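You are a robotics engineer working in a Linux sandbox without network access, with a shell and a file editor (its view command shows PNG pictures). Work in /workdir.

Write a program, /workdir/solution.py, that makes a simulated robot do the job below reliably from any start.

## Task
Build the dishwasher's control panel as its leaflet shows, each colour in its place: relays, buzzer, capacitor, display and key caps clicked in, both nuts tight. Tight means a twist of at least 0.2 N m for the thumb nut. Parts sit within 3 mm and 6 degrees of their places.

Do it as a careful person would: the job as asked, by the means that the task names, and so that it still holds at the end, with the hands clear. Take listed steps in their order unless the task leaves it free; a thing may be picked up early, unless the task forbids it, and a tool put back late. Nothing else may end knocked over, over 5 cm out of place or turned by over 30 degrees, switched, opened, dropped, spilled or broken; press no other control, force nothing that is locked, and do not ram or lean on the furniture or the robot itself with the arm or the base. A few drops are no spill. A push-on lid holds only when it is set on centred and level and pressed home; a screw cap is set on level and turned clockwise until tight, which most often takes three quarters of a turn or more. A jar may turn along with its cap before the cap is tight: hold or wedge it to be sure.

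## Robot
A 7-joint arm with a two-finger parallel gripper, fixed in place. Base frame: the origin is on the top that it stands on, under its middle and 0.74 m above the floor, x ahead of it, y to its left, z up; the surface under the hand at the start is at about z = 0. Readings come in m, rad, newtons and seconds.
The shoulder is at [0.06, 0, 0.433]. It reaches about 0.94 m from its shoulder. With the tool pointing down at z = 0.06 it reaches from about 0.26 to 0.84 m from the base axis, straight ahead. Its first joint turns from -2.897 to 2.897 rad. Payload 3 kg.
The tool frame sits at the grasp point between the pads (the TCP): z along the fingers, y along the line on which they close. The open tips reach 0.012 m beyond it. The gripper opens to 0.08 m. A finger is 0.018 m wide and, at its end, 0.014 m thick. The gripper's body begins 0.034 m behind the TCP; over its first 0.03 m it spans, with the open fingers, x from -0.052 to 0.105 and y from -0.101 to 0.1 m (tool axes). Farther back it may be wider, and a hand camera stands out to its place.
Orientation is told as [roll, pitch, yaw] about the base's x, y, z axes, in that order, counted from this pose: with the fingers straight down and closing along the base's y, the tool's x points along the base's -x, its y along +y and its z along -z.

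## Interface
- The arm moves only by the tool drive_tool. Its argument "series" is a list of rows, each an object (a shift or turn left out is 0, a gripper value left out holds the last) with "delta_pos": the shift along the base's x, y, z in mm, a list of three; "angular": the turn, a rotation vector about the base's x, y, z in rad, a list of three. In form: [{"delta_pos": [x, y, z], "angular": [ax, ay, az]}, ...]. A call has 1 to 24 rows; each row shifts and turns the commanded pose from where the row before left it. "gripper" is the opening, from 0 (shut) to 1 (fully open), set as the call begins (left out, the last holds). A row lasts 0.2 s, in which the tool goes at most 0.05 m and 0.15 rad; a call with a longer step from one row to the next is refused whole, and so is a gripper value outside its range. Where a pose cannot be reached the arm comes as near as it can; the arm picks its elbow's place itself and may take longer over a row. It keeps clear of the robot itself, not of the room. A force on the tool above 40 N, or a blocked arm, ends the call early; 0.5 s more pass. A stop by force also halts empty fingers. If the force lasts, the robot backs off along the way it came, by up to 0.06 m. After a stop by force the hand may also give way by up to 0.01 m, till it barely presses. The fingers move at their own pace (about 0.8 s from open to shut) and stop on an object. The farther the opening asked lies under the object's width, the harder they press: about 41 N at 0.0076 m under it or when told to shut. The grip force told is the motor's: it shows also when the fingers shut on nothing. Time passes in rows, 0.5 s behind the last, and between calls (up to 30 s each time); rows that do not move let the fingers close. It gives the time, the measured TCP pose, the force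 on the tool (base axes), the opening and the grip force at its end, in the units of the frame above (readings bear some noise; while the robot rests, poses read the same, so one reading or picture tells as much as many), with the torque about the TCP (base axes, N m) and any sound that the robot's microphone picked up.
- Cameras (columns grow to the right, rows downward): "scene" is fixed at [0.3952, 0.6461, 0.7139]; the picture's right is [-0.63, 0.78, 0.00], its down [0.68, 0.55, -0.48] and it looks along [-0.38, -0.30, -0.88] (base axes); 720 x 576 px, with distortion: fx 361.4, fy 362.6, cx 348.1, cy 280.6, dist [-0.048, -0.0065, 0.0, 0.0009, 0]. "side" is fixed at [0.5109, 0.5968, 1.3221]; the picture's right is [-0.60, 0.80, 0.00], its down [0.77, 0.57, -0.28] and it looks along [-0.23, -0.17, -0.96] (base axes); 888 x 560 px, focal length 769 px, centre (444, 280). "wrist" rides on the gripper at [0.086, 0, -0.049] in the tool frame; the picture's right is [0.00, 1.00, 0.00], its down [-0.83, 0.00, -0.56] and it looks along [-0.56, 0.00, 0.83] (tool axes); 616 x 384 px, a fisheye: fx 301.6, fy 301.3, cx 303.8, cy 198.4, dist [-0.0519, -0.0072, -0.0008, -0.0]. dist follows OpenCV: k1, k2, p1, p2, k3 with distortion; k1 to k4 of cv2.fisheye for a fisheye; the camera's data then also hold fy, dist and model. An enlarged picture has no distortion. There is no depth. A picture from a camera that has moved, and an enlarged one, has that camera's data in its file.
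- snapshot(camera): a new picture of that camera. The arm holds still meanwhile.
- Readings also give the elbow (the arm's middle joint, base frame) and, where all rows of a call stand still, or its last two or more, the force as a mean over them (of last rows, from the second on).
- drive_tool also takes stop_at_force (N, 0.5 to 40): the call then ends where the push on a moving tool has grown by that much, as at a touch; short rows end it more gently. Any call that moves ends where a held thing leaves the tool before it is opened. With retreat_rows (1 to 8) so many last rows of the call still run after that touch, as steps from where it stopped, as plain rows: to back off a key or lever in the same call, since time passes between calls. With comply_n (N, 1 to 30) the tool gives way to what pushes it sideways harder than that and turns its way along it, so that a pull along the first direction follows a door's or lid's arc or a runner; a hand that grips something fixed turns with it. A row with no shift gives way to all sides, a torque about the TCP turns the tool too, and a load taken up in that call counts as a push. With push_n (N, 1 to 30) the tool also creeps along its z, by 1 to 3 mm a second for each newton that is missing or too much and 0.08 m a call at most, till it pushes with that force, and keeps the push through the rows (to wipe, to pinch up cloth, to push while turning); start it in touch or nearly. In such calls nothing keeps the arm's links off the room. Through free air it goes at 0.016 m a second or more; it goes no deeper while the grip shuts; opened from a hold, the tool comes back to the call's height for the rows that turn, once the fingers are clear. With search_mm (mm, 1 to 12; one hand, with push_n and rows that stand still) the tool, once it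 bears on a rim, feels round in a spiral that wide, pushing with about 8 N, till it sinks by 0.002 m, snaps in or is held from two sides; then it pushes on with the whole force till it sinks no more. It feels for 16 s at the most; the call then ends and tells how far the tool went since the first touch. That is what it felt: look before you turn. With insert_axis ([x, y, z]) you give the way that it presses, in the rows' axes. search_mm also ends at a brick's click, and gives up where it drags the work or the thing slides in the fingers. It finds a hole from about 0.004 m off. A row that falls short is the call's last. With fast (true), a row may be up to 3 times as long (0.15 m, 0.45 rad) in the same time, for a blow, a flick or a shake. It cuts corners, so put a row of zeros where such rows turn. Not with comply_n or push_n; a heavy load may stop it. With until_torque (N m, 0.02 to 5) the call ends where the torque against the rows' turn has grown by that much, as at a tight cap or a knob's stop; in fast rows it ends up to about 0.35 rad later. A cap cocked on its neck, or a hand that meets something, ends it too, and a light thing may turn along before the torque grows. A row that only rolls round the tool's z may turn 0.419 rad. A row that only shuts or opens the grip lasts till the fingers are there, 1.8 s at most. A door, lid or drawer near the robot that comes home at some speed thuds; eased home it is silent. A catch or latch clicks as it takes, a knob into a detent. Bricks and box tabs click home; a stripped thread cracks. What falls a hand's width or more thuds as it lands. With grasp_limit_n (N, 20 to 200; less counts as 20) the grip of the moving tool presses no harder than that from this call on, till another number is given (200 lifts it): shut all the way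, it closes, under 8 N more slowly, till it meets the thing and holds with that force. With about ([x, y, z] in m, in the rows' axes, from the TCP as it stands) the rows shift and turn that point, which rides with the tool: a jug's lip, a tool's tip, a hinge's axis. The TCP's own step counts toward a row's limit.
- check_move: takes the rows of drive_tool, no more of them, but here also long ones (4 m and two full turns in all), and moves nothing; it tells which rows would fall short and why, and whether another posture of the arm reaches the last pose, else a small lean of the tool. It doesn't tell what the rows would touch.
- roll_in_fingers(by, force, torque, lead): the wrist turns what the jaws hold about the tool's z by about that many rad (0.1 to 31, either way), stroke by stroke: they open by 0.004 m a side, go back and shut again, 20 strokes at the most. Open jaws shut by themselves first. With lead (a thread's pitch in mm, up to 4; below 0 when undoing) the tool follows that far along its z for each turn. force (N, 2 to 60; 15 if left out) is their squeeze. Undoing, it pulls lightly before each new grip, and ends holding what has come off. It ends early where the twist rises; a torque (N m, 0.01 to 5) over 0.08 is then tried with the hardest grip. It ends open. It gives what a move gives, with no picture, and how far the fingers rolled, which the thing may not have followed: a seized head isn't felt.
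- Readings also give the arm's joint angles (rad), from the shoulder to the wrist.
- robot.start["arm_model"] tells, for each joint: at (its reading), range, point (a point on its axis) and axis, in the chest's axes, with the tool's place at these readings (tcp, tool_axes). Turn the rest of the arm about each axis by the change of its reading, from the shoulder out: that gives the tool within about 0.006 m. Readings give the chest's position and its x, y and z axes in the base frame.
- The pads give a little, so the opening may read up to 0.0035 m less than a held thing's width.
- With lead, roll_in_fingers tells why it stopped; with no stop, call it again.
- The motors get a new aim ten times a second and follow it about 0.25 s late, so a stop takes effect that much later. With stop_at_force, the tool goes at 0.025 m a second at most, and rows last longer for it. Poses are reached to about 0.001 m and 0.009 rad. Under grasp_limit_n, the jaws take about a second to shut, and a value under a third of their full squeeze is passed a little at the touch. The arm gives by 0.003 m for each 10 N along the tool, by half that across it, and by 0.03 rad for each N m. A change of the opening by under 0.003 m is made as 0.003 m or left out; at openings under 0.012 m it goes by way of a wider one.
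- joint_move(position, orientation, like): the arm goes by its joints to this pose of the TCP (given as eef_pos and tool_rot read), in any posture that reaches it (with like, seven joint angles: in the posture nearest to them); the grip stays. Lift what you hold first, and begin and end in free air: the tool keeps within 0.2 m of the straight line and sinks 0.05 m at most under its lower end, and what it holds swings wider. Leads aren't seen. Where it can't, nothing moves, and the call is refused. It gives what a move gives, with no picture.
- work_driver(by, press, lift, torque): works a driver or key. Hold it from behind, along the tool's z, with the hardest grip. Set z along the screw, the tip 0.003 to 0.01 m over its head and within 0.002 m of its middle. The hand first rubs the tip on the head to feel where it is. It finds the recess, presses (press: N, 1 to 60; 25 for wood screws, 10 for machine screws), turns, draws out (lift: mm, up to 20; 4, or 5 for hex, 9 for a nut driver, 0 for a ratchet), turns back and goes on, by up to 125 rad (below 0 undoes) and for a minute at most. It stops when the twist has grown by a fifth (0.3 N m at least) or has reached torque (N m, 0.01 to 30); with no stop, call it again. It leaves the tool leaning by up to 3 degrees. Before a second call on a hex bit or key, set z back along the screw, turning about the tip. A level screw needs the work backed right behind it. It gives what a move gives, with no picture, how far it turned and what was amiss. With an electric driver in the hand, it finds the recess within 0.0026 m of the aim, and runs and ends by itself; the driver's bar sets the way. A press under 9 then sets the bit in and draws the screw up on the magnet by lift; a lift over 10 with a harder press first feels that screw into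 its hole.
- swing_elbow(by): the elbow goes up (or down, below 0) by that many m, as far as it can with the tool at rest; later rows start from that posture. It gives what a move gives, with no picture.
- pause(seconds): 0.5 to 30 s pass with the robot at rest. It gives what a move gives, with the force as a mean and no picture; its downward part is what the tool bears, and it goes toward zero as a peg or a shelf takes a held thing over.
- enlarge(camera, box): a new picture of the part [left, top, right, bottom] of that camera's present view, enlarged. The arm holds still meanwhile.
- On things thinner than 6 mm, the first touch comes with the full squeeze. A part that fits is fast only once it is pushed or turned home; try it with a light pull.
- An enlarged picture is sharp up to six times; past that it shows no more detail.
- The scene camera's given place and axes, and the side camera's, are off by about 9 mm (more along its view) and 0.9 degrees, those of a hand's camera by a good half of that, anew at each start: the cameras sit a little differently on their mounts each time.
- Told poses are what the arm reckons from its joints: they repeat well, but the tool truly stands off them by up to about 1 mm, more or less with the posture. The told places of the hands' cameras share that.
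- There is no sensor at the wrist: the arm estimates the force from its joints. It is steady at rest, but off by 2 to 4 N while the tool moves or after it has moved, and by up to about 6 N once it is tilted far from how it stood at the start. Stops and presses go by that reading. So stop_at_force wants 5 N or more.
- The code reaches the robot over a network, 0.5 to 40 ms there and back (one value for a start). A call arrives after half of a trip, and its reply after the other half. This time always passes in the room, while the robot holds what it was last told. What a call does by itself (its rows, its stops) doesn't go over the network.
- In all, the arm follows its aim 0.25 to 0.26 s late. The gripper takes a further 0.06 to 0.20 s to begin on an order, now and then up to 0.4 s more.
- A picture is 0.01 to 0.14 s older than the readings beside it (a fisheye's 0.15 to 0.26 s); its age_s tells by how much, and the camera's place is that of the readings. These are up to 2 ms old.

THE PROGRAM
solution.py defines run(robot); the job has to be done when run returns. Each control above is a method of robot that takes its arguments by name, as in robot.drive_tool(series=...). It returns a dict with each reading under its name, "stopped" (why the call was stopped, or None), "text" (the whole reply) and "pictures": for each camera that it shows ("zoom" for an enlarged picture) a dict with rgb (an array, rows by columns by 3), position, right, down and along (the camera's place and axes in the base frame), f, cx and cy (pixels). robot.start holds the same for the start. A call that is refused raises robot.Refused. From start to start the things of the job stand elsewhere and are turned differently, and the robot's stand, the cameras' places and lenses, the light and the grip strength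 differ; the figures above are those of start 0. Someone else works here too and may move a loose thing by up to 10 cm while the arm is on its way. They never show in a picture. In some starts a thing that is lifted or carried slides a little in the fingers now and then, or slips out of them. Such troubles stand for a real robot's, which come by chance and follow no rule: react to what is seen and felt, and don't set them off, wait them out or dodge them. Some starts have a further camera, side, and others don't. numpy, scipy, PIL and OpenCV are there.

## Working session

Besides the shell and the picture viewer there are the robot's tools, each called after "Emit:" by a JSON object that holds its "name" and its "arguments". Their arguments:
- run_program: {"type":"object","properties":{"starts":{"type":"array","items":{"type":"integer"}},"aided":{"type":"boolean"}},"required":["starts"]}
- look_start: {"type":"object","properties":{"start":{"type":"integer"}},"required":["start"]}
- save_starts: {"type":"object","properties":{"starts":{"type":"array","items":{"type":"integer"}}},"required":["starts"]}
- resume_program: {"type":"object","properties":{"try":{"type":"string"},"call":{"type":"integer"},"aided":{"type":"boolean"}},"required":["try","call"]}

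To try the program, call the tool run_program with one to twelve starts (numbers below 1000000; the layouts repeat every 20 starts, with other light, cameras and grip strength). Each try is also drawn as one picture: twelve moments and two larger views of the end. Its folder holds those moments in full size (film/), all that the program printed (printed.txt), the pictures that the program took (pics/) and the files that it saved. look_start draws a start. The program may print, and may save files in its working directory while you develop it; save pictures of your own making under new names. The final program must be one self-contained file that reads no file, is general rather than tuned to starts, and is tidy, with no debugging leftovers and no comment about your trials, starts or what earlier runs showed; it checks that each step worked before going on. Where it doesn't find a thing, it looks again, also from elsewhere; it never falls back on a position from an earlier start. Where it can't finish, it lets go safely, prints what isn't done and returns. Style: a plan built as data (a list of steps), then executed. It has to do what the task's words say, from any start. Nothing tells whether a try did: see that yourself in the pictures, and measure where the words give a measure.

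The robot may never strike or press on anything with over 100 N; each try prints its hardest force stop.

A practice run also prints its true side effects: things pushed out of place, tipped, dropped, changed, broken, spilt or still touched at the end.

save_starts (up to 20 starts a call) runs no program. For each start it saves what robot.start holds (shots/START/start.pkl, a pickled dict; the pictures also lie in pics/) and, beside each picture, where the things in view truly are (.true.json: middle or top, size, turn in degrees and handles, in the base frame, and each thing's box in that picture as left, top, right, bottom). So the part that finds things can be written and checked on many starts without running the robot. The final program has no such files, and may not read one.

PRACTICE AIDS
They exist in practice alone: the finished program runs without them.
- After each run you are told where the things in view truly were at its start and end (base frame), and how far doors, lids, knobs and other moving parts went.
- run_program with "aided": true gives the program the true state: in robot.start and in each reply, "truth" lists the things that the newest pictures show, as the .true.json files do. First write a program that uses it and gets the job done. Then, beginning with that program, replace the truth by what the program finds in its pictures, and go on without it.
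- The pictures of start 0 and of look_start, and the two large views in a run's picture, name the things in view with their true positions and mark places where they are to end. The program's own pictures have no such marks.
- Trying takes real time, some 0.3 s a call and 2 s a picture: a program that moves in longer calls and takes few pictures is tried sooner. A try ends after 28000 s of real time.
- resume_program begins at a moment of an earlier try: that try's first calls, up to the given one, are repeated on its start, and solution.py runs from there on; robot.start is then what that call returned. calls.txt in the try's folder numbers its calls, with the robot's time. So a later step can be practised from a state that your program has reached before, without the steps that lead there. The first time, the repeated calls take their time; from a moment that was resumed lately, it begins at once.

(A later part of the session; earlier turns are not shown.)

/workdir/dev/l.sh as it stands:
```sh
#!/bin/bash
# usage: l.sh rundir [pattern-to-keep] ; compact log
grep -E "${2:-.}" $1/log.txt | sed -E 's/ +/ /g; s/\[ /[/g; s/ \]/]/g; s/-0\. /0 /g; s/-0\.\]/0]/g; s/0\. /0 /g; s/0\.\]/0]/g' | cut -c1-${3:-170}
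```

Emit:
{"name": "run_program", "arguments": {"starts": [25,36,30,31,24,29,35,37], "aided": true}}

```text
start 25: the program ran to its end; ended at 2058 s after 1140 calls; force stops 0; side effects: none; picture: runs/026_start25/film.png
truly, at the start (base frame, m): circuit board middle [0.079, 0.507, 0.012], turned 70.0 degrees; panel fascia middle [0.215, -0.1, 0.021], turned -102.0 degrees; black relay middle [0.377, 0.476, 0.011], turned -44.0 degrees; blue relay middle [0.4, 0.391, 0.011], turned -27.0 degrees; orange relay middle [0.285, 0.557, 0.011], turned 95.0 degrees; display module middle [0.327, 0.321, 0.012], turned 105.0 degrees; round buzzer middle [0.304, 0.504, 0.008], turned 14.0 degrees; brown capacitor middle [0.162, 0.2, 0.007], turned -140.0 degrees; red key cap middle [0.373, 0.085, 0.008], turned 155.0 degrees; white key cap middle [0.418, -0.068, 0.008], turned -98.0 degrees; yellow key cap middle [0.387, 0.29, 0.008], turned 36.0 degrees; purple key cap middle [0.453, -0.018, 0.008], turned 14.0 degrees; green key cap middle [0.358, 0.195, 0.008], turned -119.0 degrees; thumb nut middle [0.418, -0.121, 0.008], turned 176.0 degrees; thumb nut middle [0.348, 0.001, 0.008], turned -92.0 degrees; panel leaflet middle [0.572, 0.25, 0.133], turned -90.0 degrees
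truly, at the end (base frame, m): circuit board middle [0.243, 0.25, 0.03], turned -90.0 degrees; panel fascia middle [0.243, 0.25, 0.045], turned -90.0 degrees; black relay middle [0.264, 0.344, 0.031], turned -89.0 degrees; blue relay middle [0.264, 0.314, 0.031], turned 90.0 degrees; orange relay middle [0.264, 0.284, 0.031], turned 90.0 degrees; display module middle [0.22, 0.322, 0.033], turned -90.0 degrees; round buzzer middle [0.264, 0.204, 0.029], turned -122.0 degrees; brown capacitor middle [0.264, 0.167, 0.031], turned -26.0 degrees; red key cap middle [0.22, 0.272, 0.047], turned 90.0 degrees; white key cap middle [0.22, 0.242, 0.047], turned 91.0 degrees; yellow key cap middle [0.22, 0.212, 0.047], turned -90.0 degrees; purple key cap middle [0.22, 0.182, 0.047], turned -89.0 degrees; green key cap middle [0.22, 0.152, 0.047], turned 93.0 degrees; thumb nut middle [0.261, 0.132, 0.057], turned 75.0 degrees; thumb nut middle [0.239, 0.368, 0.058], turned -178.0 degrees; panel leaflet middle [0.572, 0.25, 0.133], turned -90.0 degrees
The control panel is built.

start 36: the program ran to its end; ended at 1848 s after 1014 calls; force stops 1, the hardest at 40 N; side effects: none; picture: runs/026_start36/film.png
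truly, at the start (base frame, m): circuit board middle [0.129, 0.768, 0.012], turned 89.0 degrees; panel fascia middle [0.204, 0.028, 0.021], turned -90.0 degrees; black relay middle [0.375, 0.431, 0.011], turned 128.0 degrees; blue relay middle [0.35, 0.486, 0.011], turned -44.0 degrees; orange relay middle [0.394, 0.617, 0.011], turned 19.0 degrees; display module middle [0.125, 0.402, 0.012], turned -26.0 degrees; round buzzer middle [0.411, 0.678, 0.008], turned 95.0 degrees; brown capacitor middle [0.535, 0.679, 0.007], turned -6.0 degrees; red key cap middle [0.396, 0.334, 0.008], turned 0.0 degrees; white key cap middle [0.398, 0.182, 0.008], turned 6.0 degrees; yellow key cap middle [0.205, 0.197, 0.008], turned -35.0 degrees; purple key cap middle [0.425, 0.381, 0.008], turned 23.0 degrees; green key cap middle [0.347, 0.323, 0.008], turned 153.0 degrees; thumb nut middle [0.506, 0.056, 0.008], turned -89.0 degrees; thumb nut middle [0.403, 0.236, 0.008], turned 113.0 degrees; panel leaflet middle [0.561, 0.41, 0.133], turned -90.0 degrees
truly, at the end (base frame, m): circuit board middle [0.242, 0.399, 0.03], turned -90.0 degrees; panel fascia middle [0.242, 0.4, 0.045], turned -90.0 degrees; black relay middle [0.263, 0.493, 0.031], turned -90.0 degrees; blue relay middle [0.263, 0.463, 0.031], turned 90.0 degrees; orange relay middle [0.263, 0.433, 0.031], turned -90.0 degrees; display module middle [0.219, 0.471, 0.033], turned -90.0 degrees; round buzzer middle [0.263, 0.353, 0.029], turned 50.0 degrees; brown capacitor middle [0.263, 0.316, 0.031], turned 94.0 degrees; red key cap middle [0.219, 0.421, 0.047], turned -88.0 degrees; white key cap middle [0.219, 0.391, 0.047], turned 90.0 degrees; yellow key cap middle [0.219, 0.361, 0.047], turned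 92.0 degrees; purple key cap middle [0.219, 0.331, 0.047], turned -90.0 degrees; green key cap middle [0.219, 0.301, 0.047], turned 91.0 degrees; thumb nut middle [0.261, 0.282, 0.057], turned 173.0 degrees; thumb nut middle [0.239, 0.518, 0.058], turned 20.0 degrees; panel leaflet middle [0.566, 0.411, 0.133], turned -91.0 degrees
The control panel is built.

start 30: the program ran to its end; ended at 1673 s after 970 calls; force stops 2, the hardest at 41 N; side effects: none; picture: runs/026_start30/film.png
truly, at the start (base frame, m): circuit board middle [0.226, 0.006, 0.012], turned -90.0 degrees; panel fascia middle [0.121, -0.64, 0.021], turned -69.0 degrees; black relay middle [0.363, -0.05, 0.011], turned -46.0 degrees; blue relay middle [0.456, 0.037, 0.011], turned 116.0 degrees; orange relay middle [0.068, -0.155, 0.011], turned 103.0 degrees; display module middle [0.413, -0.113, 0.012], turned -74.0 degrees; brown capacitor middle [0.388, -0.434, 0.007], turned 63.0 degrees; red key cap middle [0.38, -0.635, 0.008], turned 51.0 degrees; white key cap middle [0.329, -0.476, 0.008], turned 56.0 degrees; yellow key cap middle [0.337, -0.161, 0.008], turned 168.0 degrees; purple key cap middle [0.366, -0.316, 0.008], turned 179.0 degrees; green key cap middle [0.416, -0.274, 0.008], turned 147.0 degrees; thumb nut middle [0.361, -0.217, 0.008], turned -64.0 degrees
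truly, at the end (base frame, m): circuit board middle [0.243, -0.301, 0.03], turned -90.0 degrees; panel fascia middle [0.244, -0.301, 0.045], turned -90.0 degrees; black relay middle [0.264, -0.207, 0.031], turned -90.0 degrees; orange relay middle [0.264, -0.267, 0.031], turned 90.0 degrees; display module middle [0.22, -0.229, 0.033], turned -90.0 degrees; red key cap middle [0.22, -0.279, 0.047], turned 90.0 degrees; white key cap middle [0.22, -0.309, 0.047], turned -90.0 degrees; yellow key cap middle [0.22, -0.339, 0.047], turned -90.0 degrees; purple key cap middle [0.22, -0.369, 0.047], turned 92.0 degrees; green key cap middle [0.22, -0.399, 0.047], turned -90.0 degrees; thumb nut middle [0.239, -0.182, 0.058], turned -167.0 degrees; thumb nut middle [0.261, -0.418, 0.057], turned 3.0 degrees; panel leaflet middle [0.572, -0.3, 0.133], turned -90.0 degrees
The control panel is built.

start 31: the program ran to its end; ended at 1182 s after 757 calls; force stops 1, the hardest at 49 N; side effects: none; picture: runs/026_start31/film.png
truly, at the start (base frame, m): circuit board middle [0.272, 0.118, 0.012], turned 32.0 degrees; panel fascia middle [-0.152, -0.301, 0.021], turned -118.0 degrees; black relay middle [0.442, -0.019, 0.011], turned -97.0 degrees; blue relay middle [0.439, -0.169, 0.011], turned 112.0 degrees; orange relay middle [0.548, -0.097, 0.011], turned 74.0 degrees; display module middle [0.227, -0.367, 0.012], turned -172.0 degrees; round buzzer middle [0.342, -0.226, 0.008], turned 43.0 degrees; brown capacitor middle [0.364, -0.1, 0.007], turned 93.0 degrees; red key cap middle [0.277, -0.231, 0.008], turned -76.0 degrees; white key cap middle [0.16, -0.54, 0.008], turned -93.0 degrees; yellow key cap middle [0.042, -0.558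, 0.008], turned 101.0 degrees; purple key cap middle [0.209, -0.633, 0.008], turned 40.0 degrees; green key cap middle [0.289, -0.29, 0.008], turned -85.0 degrees; thumb nut middle [0.161, -0.322, 0.008], turned -117.0 degrees; thumb nut middle [0.137, -0.417, 0.008], turned 128.0 degrees; panel leaflet middle [0.404, -0.397, 0.133], turned -134.0 degrees
truly, at the end (base frame, m): circuit board middle [0.172, -0.172, 0.03], turned -135.0 degrees; panel fascia middle [-0.152, -0.301, 0.021], turned -118.0 degrees; black relay middle [0.254, -0.121, 0.031], turned 45.0 degrees; blue relay middle [0.232, -0.142, 0.031], turned 45.0 degrees; orange relay middle [0.211, -0.163, 0.031], turned 45.0 degrees; display module middle [0.227, -0.367, 0.012], turned -172.0 degrees; round buzzer middle [0.154, -0.22, 0.029], turned 164.0 degrees; brown capacitor middle [0.128, -0.246, 0.031], turned 60.0 degrees; red key cap middle [0.277, -0.231, 0.008], turned -76.0 degrees; white key cap middle [0.16, -0.54, 0.008], turned -93.0 degrees; yellow key cap middle [0.042, -0.558, 0.008], turned 101.0 degrees; purple key cap middle [0.209, -0.633, 0.008], turned 40.0 degrees; green key cap middle [0.289, -0.29, 0.008], turned -85.0 degrees; thumb nut middle [0.161, -0.322, 0.008], turned -117.0 degrees; thumb nut middle [0.137, -0.417, 0.008], turned 128.0 degrees; panel leaflet middle [0.404, -0.397, 0.133], turned -134.0 degrees
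Not mounted: display, fascia, left nut, right nut, red key cap, white key cap, yellow key cap, purple key cap, green key cap

start 24: the program ran to its end; ended at 1926 s after 1144 calls; force stops 0; side effects: none; picture: runs/026_start24/film.png
truly, at the start (base frame, m): circuit board middle [0.078, 0.613, 0.012], turned -28.0 degrees; panel fascia middle [0.194, 0.029, 0.021], turned -97.0 degrees; black relay middle [0.441, 0.351, 0.011], turned 100.0 degrees; blue relay middle [0.504, 0.608, 0.011], turned 99.0 degrees; orange relay middle [0.388, 0.363, 0.011], turned 106.0 degrees; display module middle [0.36, 0.68, 0.012], turned 110.0 degrees; round buzzer middle [0.358, 0.474, 0.008], turned -43.0 degrees; brown capacitor middle [0.337, 0.342, 0.007], turned 74.0 degrees; red key cap middle [0.42, 0.218, 0.008], turned 62.0 degrees; white key cap middle [0.392, 0.168, 0.008], turned 14.0 degrees; yellow key cap middle [0.368, 0.528, 0.008], turned -177.0 degrees; purple key cap middle [0.392, 0.063, 0.008], turned -177.0 degrees; green key cap middle [0.368, 0.284, 0.008], turned -63.0 degrees; thumb nut middle [0.322, 0.1, 0.008], turned 82.0 degrees; thumb nut middle [0.366, -0.009, 0.008], turned 52.0 degrees
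truly, at the end (base frame, m): circuit board middle [0.244, 0.35, 0.03], turned -90.0 degrees; panel fascia middle [0.244, 0.351, 0.045], turned -90.0 degrees; black relay middle [0.265, 0.444, 0.031], turned -90.0 degrees; blue relay middle [0.265, 0.414, 0.031], turned -90.0 degrees; orange relay middle [0.265, 0.384, 0.031], turned 90.0 degrees; display module middle [0.221, 0.422, 0.033], turned -90.0 degrees; round buzzer middle [0.264, 0.304, 0.029], turned -177.0 degrees; brown capacitor middle [0.264, 0.267, 0.031], turned 91.0 degrees; red key cap middle [0.221, 0.372, 0.047], turned 90.0 degrees; white key cap middle [0.221, 0.342, 0.047], turned 91.0 degrees; yellow key cap middle [0.22, 0.312, 0.047], turned 89.0 degrees; purple key cap middle [0.22, 0.282, 0.047], turned 87.0 degrees; green key cap middle [0.22, 0.252, 0.047], turned 91.0 degrees; thumb nut middle [0.239, 0.468, 0.058], turned -11.0 degrees; thumb nut middle [0.261, 0.232, 0.057], turned -48.0 degrees; panel leaflet middle [0.575, 0.352, 0.133], turned -89.0 degrees
The control panel is built.

start 29: the program ran to its end; ended at 1623 s after 947 calls; force stops 0; side effects: none; picture: runs/026_start29/film.png
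truly, at the start (base frame, m): circuit board middle [0.093, 0.623, 0.012], turned -57.0 degrees; panel fascia middle [0.193, -0.058, 0.021], turned -87.0 degrees; black relay middle [0.31, 0.504, 0.011], turned -37.0 degrees; blue relay middle [0.239, 0.608, 0.011], turned -14.0 degrees; orange relay middle [0.144, 0.343, 0.011], turned -166.0 degrees; display module middle [0.363, 0.185, 0.012], turned -133.0 degrees; round buzzer middle [0.434, 0.649, 0.008], turned -91.0 degrees; brown capacitor middle [0.403, 0.57, 0.007], turned 99.0 degrees; red key cap middle [0.436, 0.154, 0.008], turned 149.0 degrees; white key cap middle [0.371, -0.1, 0.008], turned 35.0 degrees; yellow key cap middle [0.372, 0.41, 0.008], turned -131.0 degrees; purple key cap middle [0.574, -0.068, 0.008], turned 68.0 degrees; green key cap middle [0.434, 0.246, 0.008], turned -125.0 degrees; thumb nut middle [0.385, 0.309, 0.008], turned -20.0 degrees; thumb nut middle [0.292, 0.016, 0.008], turned 37.0 degrees; panel leaflet middle [0.572, 0.3, 0.133], turned -90.0 degrees
truly, at the end (base frame, m): circuit board middle [0.243, 0.299, 0.03], turned -90.0 degrees; panel fascia middle [0.243, 0.299, 0.045], turned -90.0 degrees; black relay middle [0.264, 0.393, 0.031], turned 90.0 degrees; blue relay middle [0.264, 0.363, 0.031], turned 90.0 degrees; orange relay middle [0.264, 0.333, 0.031], turned 90.0 degrees; display module middle [0.22, 0.371, 0.033], turned -90.0 degrees; round buzzer middle [0.264, 0.253, 0.029], turned 131.0 degrees; red key cap middle [0.22, 0.321, 0.047], turned 90.0 degrees; white key cap middle [0.22, 0.291, 0.047], turned -89.0 degrees; yellow key cap middle [0.22, 0.261, 0.047], turned 90.0 degrees; purple key cap middle [0.22, 0.231, 0.047], turned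 -89.0 degrees; green key cap middle [0.22, 0.201, 0.047], turned 88.0 degrees; thumb nut middle [0.261, 0.182, 0.057], turned -117.0 degrees; thumb nut middle [0.239, 0.418, 0.058], turned -52.0 degrees; panel leaflet middle [0.579, 0.305, 0.133], turned -88.0 degrees
The control panel is built.

start 35: the program ran to its end; ended at 1710 s after 991 calls; force stops 1, the hardest at 41 N; side effects: none; picture: runs/026_start35/film.png
truly, at the start (base frame, m): circuit board middle [0.155, 0.378, 0.012], turned -175.0 degrees; panel fascia middle [0.157, -0.219, 0.021], turned -91.0 degrees; black relay middle [0.414, 0.241, 0.011], turned -34.0 degrees; blue relay middle [0.426, 0.303, 0.011], turned -168.0 degrees; orange relay middle [0.578, 0.39, 0.011], turned 98.0 degrees; display module middle [0.181, 0.503, 0.012], turned -54.0 degrees; round buzzer middle [0.389, 0.499, 0.008], turned 38.0 degrees; brown capacitor middle [0.365, 0.202, 0.007], turned 168.0 degrees; red key cap middle [0.261, -0.217, 0.008], turned -59.0 degrees; white key cap middle [0.43, -0.04, 0.008], turned -93.0 degrees; yellow key cap middle [0.338, -0.093, 0.008], turned 65.0 degrees; purple key cap middle [0.37, 0.032, 0.008], turned -7.0 degrees; green key cap middle [0.384, 0.133, 0.008], turned -18.0 degrees; thumb nut middle [0.352, -0.234, 0.008], turned 157.0 degrees; thumb nut middle [0.248, -0.302, 0.008], turned -6.0 degrees
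truly, at the end (base frame, m): circuit board middle [0.243, 0.1, 0.03], turned -90.0 degrees; panel fascia middle [0.242, 0.1, 0.045], turned -90.0 degrees; black relay middle [0.264, 0.194, 0.031], turned 90.0 degrees; blue relay middle [0.264, 0.164, 0.031], turned -90.0 degrees; display module middle [0.22, 0.172, 0.033], turned -90.0 degrees; red key cap middle [0.22, 0.122, 0.047], turned -90.0 degrees; white key cap middle [0.22, 0.092, 0.047], turned 90.0 degrees; yellow key cap middle [0.338, -0.093, 0.008], turned 65.0 degrees; purple key cap middle [0.37, 0.032, 0.008], turned -7.0 degrees; green key cap middle [0.384, 0.133, 0.008], turned -18.0 degrees; thumb nut middle [0.261, -0.018, 0.057], turned 67.0 degrees; thumb nut middle [0.239, 0.218, 0.058], turned -97.0 degrees; panel leaflet middle [0.57, 0.085, 0.133], turned -90.0 degrees
Not mounted: white key cap, yellow key cap, purple key cap, green key cap

start 37: the program ran to its end; ended at 1936 s after 1171 calls; force stops 1, the hardest at 40 N; side effects: none; picture: runs/026_start37/film.png
truly, at the start (base frame, m): circuit board middle [0.277, 0.013, 0.012], turned 136.0 degrees; panel fascia middle [-0.202, -0.374, 0.021], turned -159.0 degrees; black relay middle [0.433, -0.195, 0.011], turned -127.0 degrees; blue relay middle [0.298, -0.299, 0.011], turned 28.0 degrees; orange relay middle [0.488, -0.082, 0.011], turned -7.0 degrees; display module middle [0.315, -0.21, 0.012], turned -9.0 degrees; round buzzer middle [0.251, -0.255, 0.008], turned 46.0 degrees; brown capacitor middle [0.381, -0.109, 0.007], turned 151.0 degrees; red key cap middle [0.116, -0.431, 0.008], turned 35.0 degrees; white key cap middle [0.0, -0.706, 0.008], turned -155.0 degrees; yellow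 key cap middle [-0.012, -0.183, 0.008], turned 17.0 degrees; purple key cap middle [0.185, -0.436, 0.008], turned 153.0 degrees; green key cap middle [0.228, -0.305, 0.008], turned 170.0 degrees; thumb nut middle [0.198, -0.35, 0.008], turned -175.0 degrees; thumb nut middle [0.047, -0.534, 0.008], turned -102.0 degrees; panel leaflet middle [0.334, -0.475, 0.133], turned -135.0 degrees
truly, at the end (base frame, m): circuit board middle [0.102, -0.243, 0.03], turned -135.0 degrees; panel fascia middle [0.102, -0.243, 0.045], turned -135.0 degrees; black relay middle [0.183, -0.191, 0.031], turned 45.0 degrees; blue relay middle [0.162, -0.212, 0.031], turned 45.0 degrees; orange relay middle [0.141, -0.233, 0.031], turned -135.0 degrees; display module middle [0.137, -0.175, 0.033], turned -135.0 degrees; round buzzer middle [0.084, -0.29, 0.029], turned -163.0 degrees; red key cap middle [0.101, -0.211, 0.047], turned 45.0 degrees; white key cap middle [0.08, -0.232, 0.047], turned 45.0 degrees; yellow key cap middle [0.059, -0.253, 0.047], turned -134.0 degrees; purple key cap middle [0.038, -0.274, 0.047], turned 44.0 degrees; green key cap middle [0.016, -0.296, 0.047], turned 45.0 degrees; thumb nut middle [0.182, -0.156, 0.058], turned 49.0 degrees; thumb nut middle [0.03, -0.339, 0.057], turned 111.0 degrees; panel leaflet middle [0.334, -0.475, 0.133], turned -135.0 degrees
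The control panel is built.
```

```bash
cd /workdir; for s in 25 36 30 24 29 37; do echo == $s; dev/l.sh runs/026_start$s 'TROUBLE|STOP|HEARD|PRINT|REFUSED|rake' 130 | grep -v "does not click"; done
```

```text
== 25
c201 rake capacitor False 0 [-4.6 82.7 0] [0 19. 1.5]mm [0.2 -0.1 0]deg [2. -0.3 3.2]
c223 TROUBLE the capacitor could not be brought to its seat 537s
c249 rake capacitor False 0.08 [-17. 76.2 0] [-17. 76.4 -0.3]mm [-0.2 -0.1 0]deg [2.1 -1.5 -0.1]
c309 REFUSED 1 [1.426, 0.613, -0.401, 2.423, -1.052, -0.22, 0.386] [1.336, 0.586, -0.842, 2.401, -2.183, -0.529, 1.006]
c379 rake fascia False 0.03 [104.6 -23.8 0] [106.5 -24.8 1.1]mm [0.2 0 -0.1]deg [-0.3 -1.8 0.5]
c814 REFUSED 1 [1.48, 0.642, 0.072, 2.314, 1.007, 0.367, -2.602] [1.657, 0.963, 0.03, 1.414, -0.365, 1.716, -0.27]
c889 REFUSED 1 [1.278, 0.56, -0.206, 2.25, -1.388, -0.087, -0.984] [1.317, 0.418, -0.538, 2.337, -2.678, -0.484, -1.17]
c948 TROUBLE the arm cannot go down there 1867s
c968 REFUSED 1 [1.716, 0.433, -0.703, 2.635, -1.408, -0.138, 1.258] [2.026, 0.243, -1.478, 2.83, -2.426, -0.375, 1.441]
c973 TROUBLE the arm cannot go down there 1905s
c1023 REFUSED 1 [0.611, 0.564, -0.035, 2.512, 0.965, 0.4, -3.012] [-0.364, 0.25, -0.18, 2.77, 1.997, 0.978, 0.158]
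c1135 PRINT The control panel is built. 2161s
== 36
c162 TROUBLE the capacitor could not be brought to its seat 332s
c162 TROUBLE the capacitor could not be brought to its seat 374s
c162 TROUBLE the capacitor could not be brought to its seat 417s
c173 rake capacitor True 0.08 [-50.6 -2.9 0] [-50.8 -2.9 0.3]mm [0 -0.1 0.1]deg [-1.3 0.5 -0.7]
c174 TROUBLE the capacitor could not be brought to its seat 493s
c189 rake capacitor True 0.08 [-73.6 15.5 0] [-74.8 13.7 0.1]mm [-0.4 0.7 0]deg [-0.4 1.9 0.4]
c234 TROUBLE the capacitor could not be brought to its seat 600s
c295 rake fascia False 0.03 [91.8 -14.4 0] [91.8 -14.7 0.4]mm [-0.2 0.1 0]deg [-2. 2.3 0.5]
c313 STOP drive_tool stopped in row 5: the held thing left the tool; the commanded pose is now the me [-0.7 4.2 -1.5]
c313 TROUBLE the fascia slipped out of the fingers 738s
c333 REFUSED 1 [-0.546, 0.318, 0.937, 2.679, 2.356, -0.37, -0.469] [0.073, 0.187, 0.656, 2.683, 1.152, 0.017, -2.034]
c334 REFUSED 1 [-0.223, 0.237, 0.787, 2.704, 1.676, -0.164, -1.164] [0.235, 0.146, 0.581, 2.696, 0.812, 0.12, -2.381]
c344 STOP drive_tool stopped in row 8: the force on the tool passed its limit at 40 N (the readings a [-0.3 2.7 -2.6]
c700 REFUSED 1 [0.232, 0.602, -0.112, 2.414, -2.197, 0.215, -3.349] [0.808, 0.333, -0.302, 2.64, -1.346, 0.926, -0.238]
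c891 STOP joint_move the held thing left the tool; the commanded pose is now the measured one [0.2 1.9 0.3]
c891 TROUBLE the green key cap slipped out of the fingers 1889s
c1011 PRINT The control panel is built. 2071s
== 30
c38 STOP joint_move the held thing left the tool; the commanded pose is now the measured one [-1.8 1. -0.1]
c38 TROUBLE the circuit board slipped out of the fingers 94s
c56 REFUSED 1 [0.339, 0.358, -0.569, 2.721, -2.115, -0.222, 0.33] [-0.345, 0.173, -0.262, 2.795, -1.056, 0.031, -1.114]
c228 STOP drive_tool stopped in row 20: the force on the tool passed its limit at 41 N (the readings [0 -0.4 0.2]
c707 STOP drive_tool stopped in row 12: the force on the tool passed its limit at 40 N (the readings [-0.6 -0.1 0.3]
c969 PRINT The control panel is built. 1712s
== 24
c299 REFUSED 1 [-0.094, 0.632, 0.677, 2.375, 2.135, -0.45, -2.747] [-0.051, 0.641, 0.338, 2.383, 1.072, -0.174, -1.905]
c310 REFUSED 1 [-0.038, 0.6, -0.049, 2.595, -1.192, 0.023, -0.929] [-0.084, 0.557, -0.085, 2.796, -2.4, -0.052, -0.785]
c311 REFUSED 1 [-0.087, 0.574, -0.044, 2.697, -1.81, 0.002, -0.843] [-0.084, 0.557, -0.085, 2.796, -2.4, -0.052, -0.785]
c312 REFUSED 1 [-0.108, 0.56, -0.047, 2.751, -2.11, -0.014, -0.813] [-0.084, 0.557, -0.085, 2.796, -2.4, -0.052, -0.785]
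c313 REFUSED 1 [-0.091, 0.559, -0.073, 2.772, -2.248, -0.04, -0.805] [-0.084, 0.557, -0.085, 2.796, -2.4, -0.052, -0.785]
c314 REFUSED 1 [-0.091, 0.557, -0.086, 2.791, -2.292, -0.045, -0.836] [-0.084, 0.557, -0.085, 2.796, -2.4, -0.052, -0.785]
c315 REFUSED 1 [-0.099, 0.553, -0.086, 2.8, -2.316, -0.044, -0.852] [-0.084, 0.557, -0.085, 2.796, -2.4, -0.052, -0.785]
c315 REFUSED 0.5 [-0.099, 0.553, -0.086, 2.8, -2.316, -0.044, -0.852] [-0.084, 0.557, -0.085, 2.796, -2.4, -0.052, -0.785]
c315 REFUSED 0.25 [-0.099, 0.553, -0.086, 2.8, -2.316, -0.044, -0.852] [-0.084, 0.557, -0.085, 2.796, -2.4, -0.052, -0.785]
c316 REFUSED 1 [-0.098, 0.553, -0.086, 2.801, -2.316, -0.044, -0.852] [-0.084, 0.557, -0.085, 2.796, -2.4, -0.052, -0.785]
c316 REFUSED 0.5 [-0.098, 0.553, -0.086, 2.801, -2.316, -0.044, -0.852] [-0.084, 0.557, -0.085, 2.796, -2.4, -0.052, -0.785]
c316 REFUSED 0.25 [-0.098, 0.553, -0.086, 2.801, -2.316, -0.044, -0.852] [-0.084, 0.557, -0.085, 2.796, -2.4, -0.052, -0.785]
c316 REFUSED 0.12 [-0.098, 0.553, -0.086, 2.801, -2.316, -0.044, -0.852] [-0.084, 0.557, -0.085, 2.796, -2.4, -0.052, -0.785]
c316 TROUBLE the arm finds no way 539s
c324 rake fascia False 0.03 [76.4 -9.1 0] [76.3 -10 1.1]mm [0 -0.2 0.1]deg [-1.3 0 -1.4]
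c612 REFUSED 1 [0.97, 0.428, 0.098, 2.621, -0.445, 0.103, -3.213] [1.716, 0.28, 0.158, 2.392, -0.655, 1.404, -0.291]
c678 REFUSED 1 [0.464, 0.565, 0.005, 2.494, -1.147, 0.377, -3.355] [0.047, 0.461, -0.069, 2.53, -2.288, 0.869, -0.112]
c816 REFUSED 1 [1.705, 0.588, -0.302, 2.272, -0.641, 0.009, 0.852] [1.601, 0.452, -0.422, 2.353, -1.707, -0.226, -0.038]
c817 REFUSED 1 [1.655, 0.518, -0.363, 2.318, -1.157, -0.108, 0.387] [1.576, 0.417, -0.452, 2.376, -1.965, -0.285, -0.27]
c848 REFUSED 1 [0.138, 0.545, 0.038, 2.564, -1.367, 0.377, -3.224] [0.278, 0.403, -0.07, 2.561, -2.371, 0.844, -0.124]
c895 REFUSED 1 [0.735, 0.621, -0.003, 2.311, 0.178, 0.55, -3.044] [0.41, 0.475, -0.027, 2.448, -1.018, 1.088, -0.23]
c902 TROUBLE the green key cap met something on its way down 1618s
c904 REFUSED 1 [0.412, 0.717, -0.044, 2.354, -1.086, 0.998, -0.093] [-0.031, 0.366, 0.093, 2.522, -0.296, 0.598, -3.271]
c923 REFUSED 1 [-0.04, 0.595, 0.07, 2.417, -0.414, 0.482, -3.187] [0.24, 0.292, 0.117, 2.695, -1.592, 1.017, -0.188]
c970 REFUSED 1 [0.737, 0.342, 0.0, 2.801, -1.503, 0.005, -2.47] [0.008, -0.036, 0.358, 2.793, -1.478, 0.987, -0.455]
c970 REFUSED 0.5 [0.737, 0.342, 0.0, 2.801, -1.503, 0.005, -2.47] [0.008, -0.036, 0.358, 2.793, -1.478, 0.987, -0.455]
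c993 STOP joint_move the held thing left the tool; the commanded pose is now the measured one [-0.4 0.7 1.7]
c993 TROUBLE the green key cap slipped out of the fingers 1753s
c1056 REFUSED 1 [0.396, 0.274, 0.429, 2.752, -0.71, 0.175, -3.203] [0.089, 0.413, 0.371, 2.704, -1.635, 1.154, -0.069]
c1120 PRINT The control panel is built. 1940s
== 29
c282 rake fascia False 0.03 [101.2 5.3 0] [101. 5.6 0.5]mm [-0.1 0.1 0.1]deg [-1.1 0.4 -0.7]
c302 REFUSED 1 [-0.981, 0.358, 1.073, 2.707, 2.251, -0.407, -0.714] [-0.256, 0.231, 0.762, 2.76, 1.029, -0.084, -2.16]
c303 REFUSED 1 [-0.607, 0.293, 0.906, 2.735, 1.63, -0.241, -1.428] [-0.069, 0.199, 0.678, 2.774, 0.718, -0.001, -2.517]
c530 REFUSED 1 [0.309, 0.606, -0.066, 2.531, 2.346, 0.808, 0.045] [-0.134, 0.371, -0.039, 2.529, 1.106, 0.645, -2.738]
c704 STOP joint_move the held thing left the tool; the commanded pose is now the measured one [0.5 -1.3 -1.7]
c704 TROUBLE the yellow key cap slipped out of the fingers 1223s
c817 REFUSED 1 [0.586, 0.218, -0.005, 2.927, -1.168, -0.005, -2.964] [1.119, 0.31, 0.095, 2.706, -1.423, 0.517, -1.641]
c861 REFUSED 1 [1.424, 0.562, -0.25, 2.283, -1.484, -0.173, -0.159] [1.333, 0.449, -0.51, 2.284, -2.687, -0.503, -1.108]
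c861 REFUSED 0.5 [1.424, 0.562, -0.25, 2.283, -1.484, -0.173, -0.159] [1.333, 0.449, -0.51, 2.284, -2.687, -0.503, -1.108]
c895 REFUSED 1 [0.796, 0.555, 0.098, 2.178, 2.292, -0.545, -0.897] [0.663, 0.517, 0.035, 2.3, 1.171, -0.02, -0.661]
c896 REFUSED 1 [0.745, 0.534, 0.051, 2.244, 1.716, -0.272, -0.761] [0.571, 0.487, -0.021, 2.394, 0.322, 0.378, -0.475]
c939 PRINT The control panel is built. 1589s
== 37
c77 REFUSED 1 [-0.553, 0.52, -0.316, 2.517, -1.51, -0.162, -0.182] [-0.457, 0.413, -0.663, 2.545, -2.368, -0.361, -1.035]
c130 REFUSED 1 [-0.552, 0.543, -0.297, 2.475, -1.524, -0.154, -1.194] [-0.648, 0.45, -0.711, 2.497, -2.346, -0.409, 0.294]
c181 REFUSED 1 [-1.895, 0.574, 0.721, 2.649, -2.286, 0.155, -0.696] [-2.318, 0.593, 1.598, 2.833, -1.987, 0.463, 1.549]
c182 REFUSED 1 [-2.096, 0.571, 1.155, 2.738, -2.145, 0.3, 0.445] [-2.318, 0.593, 1.598, 2.833, -1.987, 0.463, 1.549]
c183 REFUSED 1 [-2.211, 0.581, 1.381, 2.787, -2.072, 0.384, 1.005] [-2.318, 0.593, 1.598, 2.833, -1.987, 0.463, 1.549]
c184 REFUSED 1 [-2.271, 0.611, 1.491, 2.815, -2.032, 0.445, 1.269] [-2.318, 0.593, 1.598, 2.833, -1.987, 0.463, 1.549]
c185 REFUSED 1 [-2.299, 0.627, 1.545, 2.827, -1.997, 0.48, 1.388] [-2.318, 0.593, 1.598, 2.833, -1.987, 0.463, 1.549]
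c185 REFUSED 0.5 [-2.299, 0.627, 1.545, 2.827, -1.997, 0.48, 1.388] [-2.318, 0.593, 1.598, 2.833, -1.987, 0.463, 1.549]
c185 REFUSED 0.25 [-2.299, 0.627, 1.545, 2.827, -1.997, 0.48, 1.388] [-2.318, 0.593, 1.598, 2.833, -1.987, 0.463, 1.549]
c186 REFUSED 1 [-2.304, 0.646, 1.55, 2.833, -2.005, 0.497, 1.403] [-2.318, 0.593, 1.598, 2.833, -1.987, 0.463, 1.549]
c186 REFUSED 0.5 [-2.304, 0.646, 1.55, 2.833, -2.005, 0.497, 1.403] [-2.318, 0.593, 1.598, 2.833, -1.987, 0.463, 1.549]
c186 REFUSED 0.25 [-2.304, 0.646, 1.55, 2.833, -2.005, 0.497, 1.403] [-2.318, 0.593, 1.598, 2.833, -1.987, 0.463, 1.549]
c186 REFUSED 0.12 [-2.304, 0.646, 1.55, 2.833, -2.005, 0.497, 1.403] [-2.318, 0.593, 1.598, 2.833, -1.987, 0.463, 1.549]
c186 TROUBLE the arm finds no way 353s
c231 TROUBLE the capacitor does not go into its place 428s
c262 TROUBLE the capacitor does not go into its place 495s
c292 TROUBLE the capacitor does not go into its place 554s
c672 REFUSED 1 [-1.25, 0.501, -0.33, 2.395, -1.271, -0.061, -0.197] [-0.779, 0.307, -0.683, 2.579, -2.59, -0.373, -1.175]
c747 REFUSED 1 [-1.464, 0.447, -0.405, 2.627, -1.166, -0.215, -0.932] [-0.636, 0.342, -0.86, 2.607, -2.426, -0.398, -1.358]
c803 REFUSED 1 [-1.208, 0.546, -0.443, 2.386, -1.159, -0.106, -0.534] [-0.748, 0.382, -0.858, 2.556, -2.402, -0.432, 0.094]
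c851 REFUSED 1 [-2.199, 0.583, -0.026, 2.454, -0.728, 0.407, -3.374] [-2.043, 0.677, 0.069, 1.986, -0.619, 1.401, -0.28]
c872 REFUSED 1 [-1.548, 0.499, -0.424, 2.56, -1.201, -0.265, -1.251] [-0.86, 0.424, -0.837, 2.493, -2.396, -0.468, -3.126]
c872 REFUSED 0.5 [-1.548, 0.499, -0.424, 2.56, -1.201, -0.265, -1.251] [-0.86, 0.424, -0.837, 2.493, -2.396, -0.468, -3.126]
c940 REFUSED 1 [-1.89, 0.552, 0.276, 2.295, 1.26, -0.108, -0.988] [-1.946, 0.476, 0.391, 2.335, 1.977, -0.28, 0.122]
c1056 REFUSED 1 [-0.127, 0.583, 0.01, 2.566, 0.965, -0.01, 0.143] [-1.097, 0.516, 0.257, 2.431, 1.823, -0.251, 0.652]
c1126 REFUSED 1 [-1.969, 0.538, 0.227, 2.363, 1.391, -0.199, 1.011] [-2.068, 0.448, 0.504, 2.296, 2.682, -0.491, 1.16]
c1143 STOP drive_tool stopped in row 11: the force on the tool passed its limit at 40 N (the readings [0.9 0.5 0.2]
c1149 PRINT The control panel is built. 2055s
```

```bash
cd /workdir; echo == 31; dev/l.sh runs/026_start31 . 170 | grep -v " grasp " | awk '/display/{f=1} f' | head -70 | tail -60
```

```text
== 31
c23 sight orange relay 0.8218 [548.2 -98. 10.5] [0 0 1.]
c23 sight right nut 0.8196 [136.5 -417.8 7.5] [0 0 1.]
c23 sight white key cap 0.6524 [159.7 -541.5 9.9] [-1. 0 0]
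c23 survey [172.5 -172.8 -0.4] -135 [-0.4 1.4 -9.6]mm [0 0.1 -0.1]deg [] 76s
c30 #1 refit circuit board 0.7409 [-0.4 1.2 -0.1]mm [0 0 -0.3]deg
c34 grip circuit board 0.0256 0.026 [-0.2 -0.1 0]mm [0 -0.2 -0.1]deg
c36 STOP joint_move the held thing left the tool; the commanded pose is now the measured one [-0.6 0.5 -0.3]
c36 TROUBLE the circuit board slipped out of the fingers 98s
c48 #2 refit circuit board 0.7471 [0 0.6 0.1]mm [0 0 0.1]deg
c52 grip circuit board 0.0256 0.026 [0 0.2 0.1]mm [-0.1 -0.1 0]deg
c60 #3 in hand circuit board 0.5592 [1.2 0.2 0.1]mm [0 0 0]deg
c63 low [-0.3 -0.2 47.9]mm [0 -0.4 -0.1]deg
c64 lower circuit board -3.469e-18 [-0.3 0.3 0.4]mm [0 0.1 0]deg [1.5 1.7 2.5]
c68 #4 seated circuit board 0.7637 [0 0.1 0.4]mm [-0.1 0 0]deg
c73 #5 refit black relay 1.008 [0.2 0.7 0.3]mm [0 0 0.6]deg
c77 grip black relay 0.0193 0.02 [0 -0.1 -0.1]mm [-0.2 0 -0.1]deg
c84 #6 in hand black relay 0.7997 [0.1 0 0.9]mm [0 0 0]deg
c86 lower black relay 0.003 [-0.5 0.8 3.8]mm [-0.1 0.1 0.2]deg [-1.8 3.3 3.5]
c94 STOP drive_tool stopped in row 11: the force on the tool passed its limit at 49 N (the readings [-0.8 0.7 -0.7]
c94 press stopped in row 11: the force on the tool passed its limit at [0.2 -0.3 0.8]mm [0.3 0 -0.1]deg [-0.8 0.7 -0.7]
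c96 clicked black relay True [('black relay', [0.253, -0.121, 0.031], 45.0, 0)]
c102 #7 refit blue relay 1.01 [0.4 -0.7 0.1]mm [0 0 0.6]deg
c106 grip blue relay 0.0273 0.028 [0.1 -0.1 0.4]mm [0 0.1 -0.2]deg
c112 #8 in hand blue relay 0.8608 [1.1 0.6 0]mm [0 0 0]deg
c114 lower blue relay -3.469e-18 stopped in row 15: t [0.4 0.1 1.6]mm [-0.3 -0.3 0]deg [0.8 -0.1 2.5]
c115 feel it sank and bears again, or is held from t [0.3 -1.1 8.1]
c115 down [-1.6 -0.2 0.2]mm [-0.1 -0.1 0.2]deg
c118 clicked blue relay True [('blue relay', [0.231, -0.141, 0.031], 45.0, 0)]
c127 #9 refit orange relay 0.8843 [-0.2 1.4 -0.8]mm [0 0 0.9]deg
c131 grip orange relay 0.0273 0.028 [0.1 0.1 0.1]mm [-0.2 -0.1 0]deg
c137 #10 in hand orange relay 0.952 [0 -0.9 -0.3]mm [0 0 0]deg
c139 lower orange relay -3.469e-18 stopped in row 15: t [0.1 0.1 1.]mm [0 -0.2 0.1]deg [0.1 0.8 3.]
c140 feel it sank and bears again, or is held from t [0.3 0.9 2.5]
c140 down [-0.6 0.5 -0.3]mm [-0.8 0 0.6]deg
c143 clicked orange relay True [('orange relay', [0.21, -0.162, 0.031], 46.0, 0)]
c151 #11 refit buzzer 0.8356 [1. 0.2 -0.5]mm [0 0 0]deg
c155 grip buzzer 0.0206 0.02195 [0 -0.1 -0.2]mm [-0.3 0 -0.2]deg
c156 REFUSED 1 [-0.89, 0.609, -0.019, 2.536, -1.225, -0.01, 1.367] [-0.691, 0.412, -0.55, 2.49, -2.507, -0.361, 0.288]
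c162 #12 in hand buzzer 0.7348 [0 -1. 0.6]mm [0 0 0]deg
c164 lower buzzer 0.003 stopped in row 15: t [0 0.2 4.1]mm [0.1 -0.1 -0.2]deg [-1.2 0.4 -0.9]
c165 feel it sank and bears again, or is held from t [-1.6 0.5 0.5]
c166 lower buzzer 0.003 [2.7 1.8 1.8]mm [0.3 -0.3 0.8]deg [-1.4 -0.6 -1.6]
c173 press stopped in row 19: the force on the tool changed by as much [0.1 -0.2 1.1]mm [0.2 -0.2 -0.2]deg [-1.1 0.3 -1.1]
c175 clicked buzzer True [('round buzzer', [0.155, -0.219, 0.029], 164.0, 0)]
c182 #13 refit capacitor 0.8109 [-0.1 1.5 0.4]mm [0 0 0.3]deg
c186 grip capacitor 0.0122 0.014 [0.2 -0.5 0.4]mm [-0.1 0 0]deg
c187 REFUSED 1 [-0.323, 0.538, 0.07, 2.613, -1.881, 0.527, -3.15] [0.034, 0.398, 0.1, 2.425, -0.82, 1.088, -0.274]
c193 #14 in hand capacitor 0.8018 [0.1 -0.5 0.9]mm [0 0 0]deg
c194 set down capacitor [0.1 0 -0.2]mm [0 -0.1 0.1]deg 13
c202 #15 sight capacitor 0.7572 [443.4 -42.8 10.4] [0 0 1.]
c202 #16 refit capacitor 0.7572 [2.3 4.1 -0.1]mm [0 0 0]deg
c206 grip capacitor 0.013 0.01397 [0.1 0.2 0.4]mm [0 0.2 -0.2]deg
c212 #17 in hand capacitor 0.8514 [0 -0.4 -0.7]mm [0 0 0]deg
c214 lower capacitor 0.003 [-0.1 -0.2 2.5]mm [0.2 -0.2 0.2]deg [-1. 0.1 0.2]
c222 press stopped in row 16: the force on the tool changed by as much [0.1 -0.2 0.7]mm [0.2 0 -0.2]deg [0.4 0.9 0.2]
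c224 clicked capacitor True [('brown capacitor', [0.128, -0.246, 0.031], 60.0, 0)]
c230 #18 refit display 0.9921 [-0.2 1.5 -0.6]mm [0 0 179.9]deg
c236 #19 refit display 0.9998 [0.1 -2.6 0.1]mm [0 0 179.8]deg
c242 #20 refit display 0.9957 [-0.3 2.4 -0.2]mm [0 0 -179.9]deg
c248 #21 refit display 0.9985 [0.5 -2.4 0.1]mm [0 0 180]deg
```

```bash
cd /workdir; cat dev/n.sh; dev/n.sh runs/026_start31 4 380 18 19 20 21; echo == 35; dev/l.sh runs/026_start35 . 170 | grep -v " grasp " | awk '/clicked red key cap True/{f=1} f' | grep -v REFUSED | head -90 | cut -c1-150
```

```text
#!/bin/bash
# usage: n.sh rundir cols size n1 n2 ...
d=$1; c=$2; s=$3; shift 3; f=""; for n in "$@"; do f="$f $d/$(printf n%03d.jpg $n)"; done
python3 - $c $s $f <<'P'
import sys,cv2; sys.path.insert(0,'/workdir/dev'); from mv import tile
tile([cv2.imread(f)[:,:,::-1] for f in sys.argv[3:]],'/workdir/pics/m1.png',int(sys.argv[1]),int(sys.argv[2]))
P
== 35
c707 clicked red key cap True [('red key cap', [0.22, 0.122, 0.047], -90.0, 0)]
c716 #47 refit white key cap 0.9393 [0.8 0.3 -0.5]mm [0 0 4.1]deg
c720 grip white key cap 0.0192 0.02 [0.1 -0.1 0]mm [0 -0.2 0]deg
c728 #48 in hand white key cap 0.7953 [1.5 0 0]mm [0 0 0]deg
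c729 set down white key cap stopped in row 19: t [0.4 -0.1 1.1]mm [-0.2 -0.1 0]deg 13
c737 #49 refit white key cap 0.9526 [2.1 2.3 -0.6]mm [0 0 5.1]deg
c741 grip white key cap 0.0153 0.016 [-0.1 -0.4 0.1]mm [0 -0.1 0]deg
c747 TROUBLE the arm finds no way 1470s
c755 #50 in hand white key cap 0.8889 [0 -0.9 -0.4]mm [0 0 0]deg
c756 set down white key cap [0.2 -0.2 -0.2]mm [0.1 -0.2 0.2]deg 0
c763 #51 sight white key cap 0.7345 [219.9 378.8 13.5] [0 0 1.]
c763 #52 refit white key cap 0.7345 [-5.9 1.3 -0.5]mm [0 0 0.8]deg
c767 grip white key cap 0.0153 0.016 [0 0.1 -0.3]mm [0 0.1 0]deg
c774 TROUBLE the arm finds no way 1521s
c780 #53 in hand white key cap 0.9264 [0 0.2 -0.3]mm [0 0 0]deg
c781 set down white key cap stopped in row 19: t [-0.3 -0.5 -0.1]mm [0.2 0 0.1]deg 0
c789 #54 refit white key cap 0.7735 [-1.5 0.6 -0.2]mm [0 0 0.3]deg
c793 grip white key cap 0.0153 0.016 [0.2 0 0.3]mm [0.2 -0.2 0]deg
c797 TROUBLE the arm finds no way 1562s
c804 #55 in hand white key cap 0.8751 [-0.1 0.2 -0.8]mm [0 0 0]deg
c805 set down white key cap [0.4 0.3 0.4]mm [-0.1 -0.1 0.1]deg 0
c812 #56 sight white key cap 0.7481 [225.2 383.1 13.4] [0 0 1.]
c812 #57 refit white key cap 0.7481 [-1. 4.2 -0.6]mm [0 0 2.1]deg
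c816 grip white key cap 0.0192 0.02 [0.4 -0.1 0.2]mm [0.1 -0.1 -0.2]deg
c818 STOP joint_move the held thing left the tool; the commanded pose is now the measured one [-0.4 0.3 0.2]
c818 TROUBLE the white key cap slipped out of the fingers 1592s
c821 #58 sight white key cap 0.7167 [197.7 379.4 8.] [0 1. 0]
c826 #59 refit white key cap 0 [0 0 0]mm [0 0 0]deg
c829 #60 sight white key cap 0.786 [196.1 378.9 9.9] [-1. 0 0]
c834 #61 refit white key cap 0 [0 0 0]mm [0 0 0]deg
c837 #62 sight white key cap 0.7911 [196. 378.9 9.9] [-1. 0 0]
c842 #63 sight white key cap 0.71 [193.6 374.1 10.4] [-1. 0 0]
c842 #64 refit white key cap 0.71 [-2.5 -4.8 0.5]mm [0 0 -0.8]deg
c846 grip white key cap 0.0153 0.016 [-0.1 -0.1 -0.2]mm [0.3 0 0.2]deg
c852 #65 in hand white key cap 0.6944 [1.4 0.2 -0.5]mm [0 0 0]deg
c853 set down white key cap [-0.5 -0.2 -1.6]mm [0 -0.1 -0.1]deg 13
c861 #66 sight white key cap 0.7285 [202.3 381.9 13.6] [0 0 1.]
c861 #67 refit white key cap 0.7285 [-2.7 3.6 -0.4]mm [0 0 -0.4]deg
c865 grip white key cap 0.0153 0.016 [-0.2 0.2 -0.1]mm [-0.1 0.1 -0.1]deg
c874 #68 in hand white key cap 0.7307 [-0.6 0.1 1.1]mm [0 0 0]deg
c876 lower white key cap 0.008 stopped in row 13: t [0.3 -0.3 16.7]mm [-0.2 -0.1 0.2]deg [-1. 1.6 0.7]
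c877 feel [0.5 2.3 0.6]
c878 lower white key cap 0.008 [-1.6 2.8 7.]mm [0.2 0 0.5]deg [0 2.4 0]
c886 TROUBLE the arm finds no way 1708s
c890 TROUBLE the arm finds no way 1716s
c897 TROUBLE the hand met something on its way to the white key cap 1726s
c936 TROUBLE the white key cap was not found 1789s
c939 PRINT Not mounted: white key cap, yellow key cap, purple key cap, green key cap 1793s
```

View /workdir/pics/m1.png

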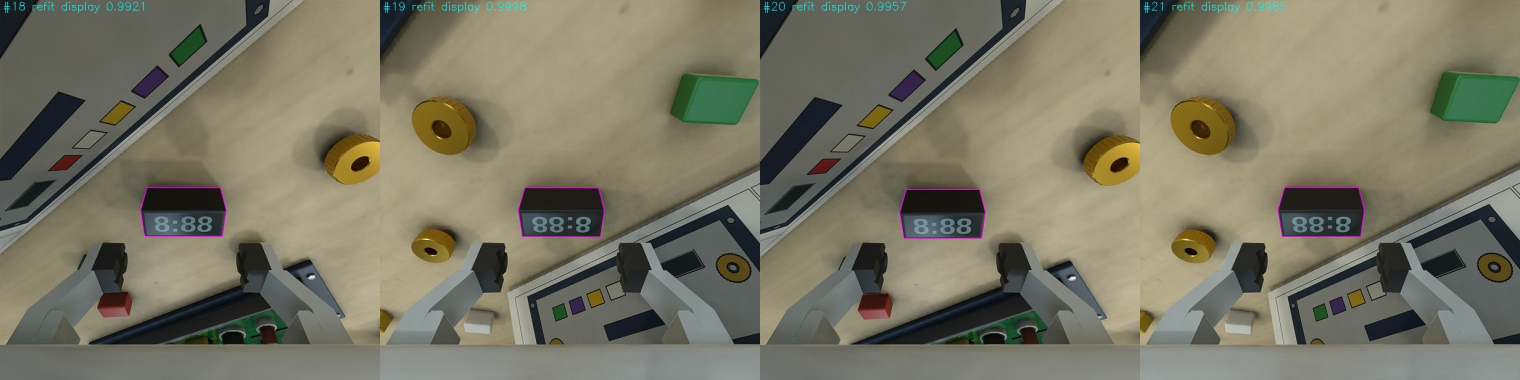

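```bash
cd /workdir; dev/l.sh runs/026_start35 'REFUSED 0.12|no way' 170; sed -n 742,750p runs/026_start35/calls.txt | cut -c1-420; sed -n 880,892p runs/026_start35/calls.txt | cut -c1-330; grep -c . runs/026_start35/calls.txt; ls runs/026_start35 | grep -v "^n[0-9]"
```

```text
c747 REFUSED 0.12 [0.297, 0.361, -0.037, 2.803, -2.512, 0.012, -1.936] [0.162, 0.401, 0.094, 2.807, -2.627, 0.074, -1.832]
c747 TROUBLE the arm finds no way 1470s
c774 REFUSED 0.12 [0.265, 0.346, -0.035, 2.826, -2.423, 0.023, 1.087] [0.162, 0.401, 0.094, 2.807, -2.627, 0.074, 1.31]
c774 TROUBLE the arm finds no way 1521s
c797 REFUSED 0.12 [1.71, 0.377, -1.227, 2.854, -2.44, -0.311, -1.758] [0.906, 0.436, -0.473, 2.791, -2.343, -0.053, -1.902]
c797 TROUBLE the arm finds no way 1562s
c886 REFUSED 0.12 [0.52, 0.328, 0.251, 2.787, 2.463, -0.072, -0.66] [0.845, 0.372, -0.079, 2.819, 2.607, 0.056, -0.785]
c886 TROUBLE the arm finds no way 1708s
c890 REFUSED 0.12 [0.791, 0.321, 0.063, 2.902, 1.874, 0.016, -2.981] [1.133, 0.371, -0.245, 2.873, 2.377, 0.127, -3.438]
c890 TROUBLE the arm finds no way 1716s
742 1384.1 s drive_tool
743 1386.3 s joint_move
744 1388.3 s joint_move
745 1389.4 s joint_move
746 1390.3 s joint_move
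747 1391.1 s joint_move
748 1392.8 s joint_move
749 1394.4 s joint_move
750 1397.5 s joint_move
880 1611.6 s drive_tool
881 1612.8 s drive_tool
882 1614.9 s joint_move
883 1618.8 s joint_move
884 1620.4 s joint_move
885 1621.4 s joint_move
886 1622.3 s joint_move
887 1625.4 s drive_tool
888 1628.6 s joint_move
889 1630.1 s joint_move
890 1630.9 s joint_move
891 1633.8 s drive_tool
892 1634.7 s joint_move
939
calls.txt
film
film.png
log.txt
pics
printed.txt
solution.py
```

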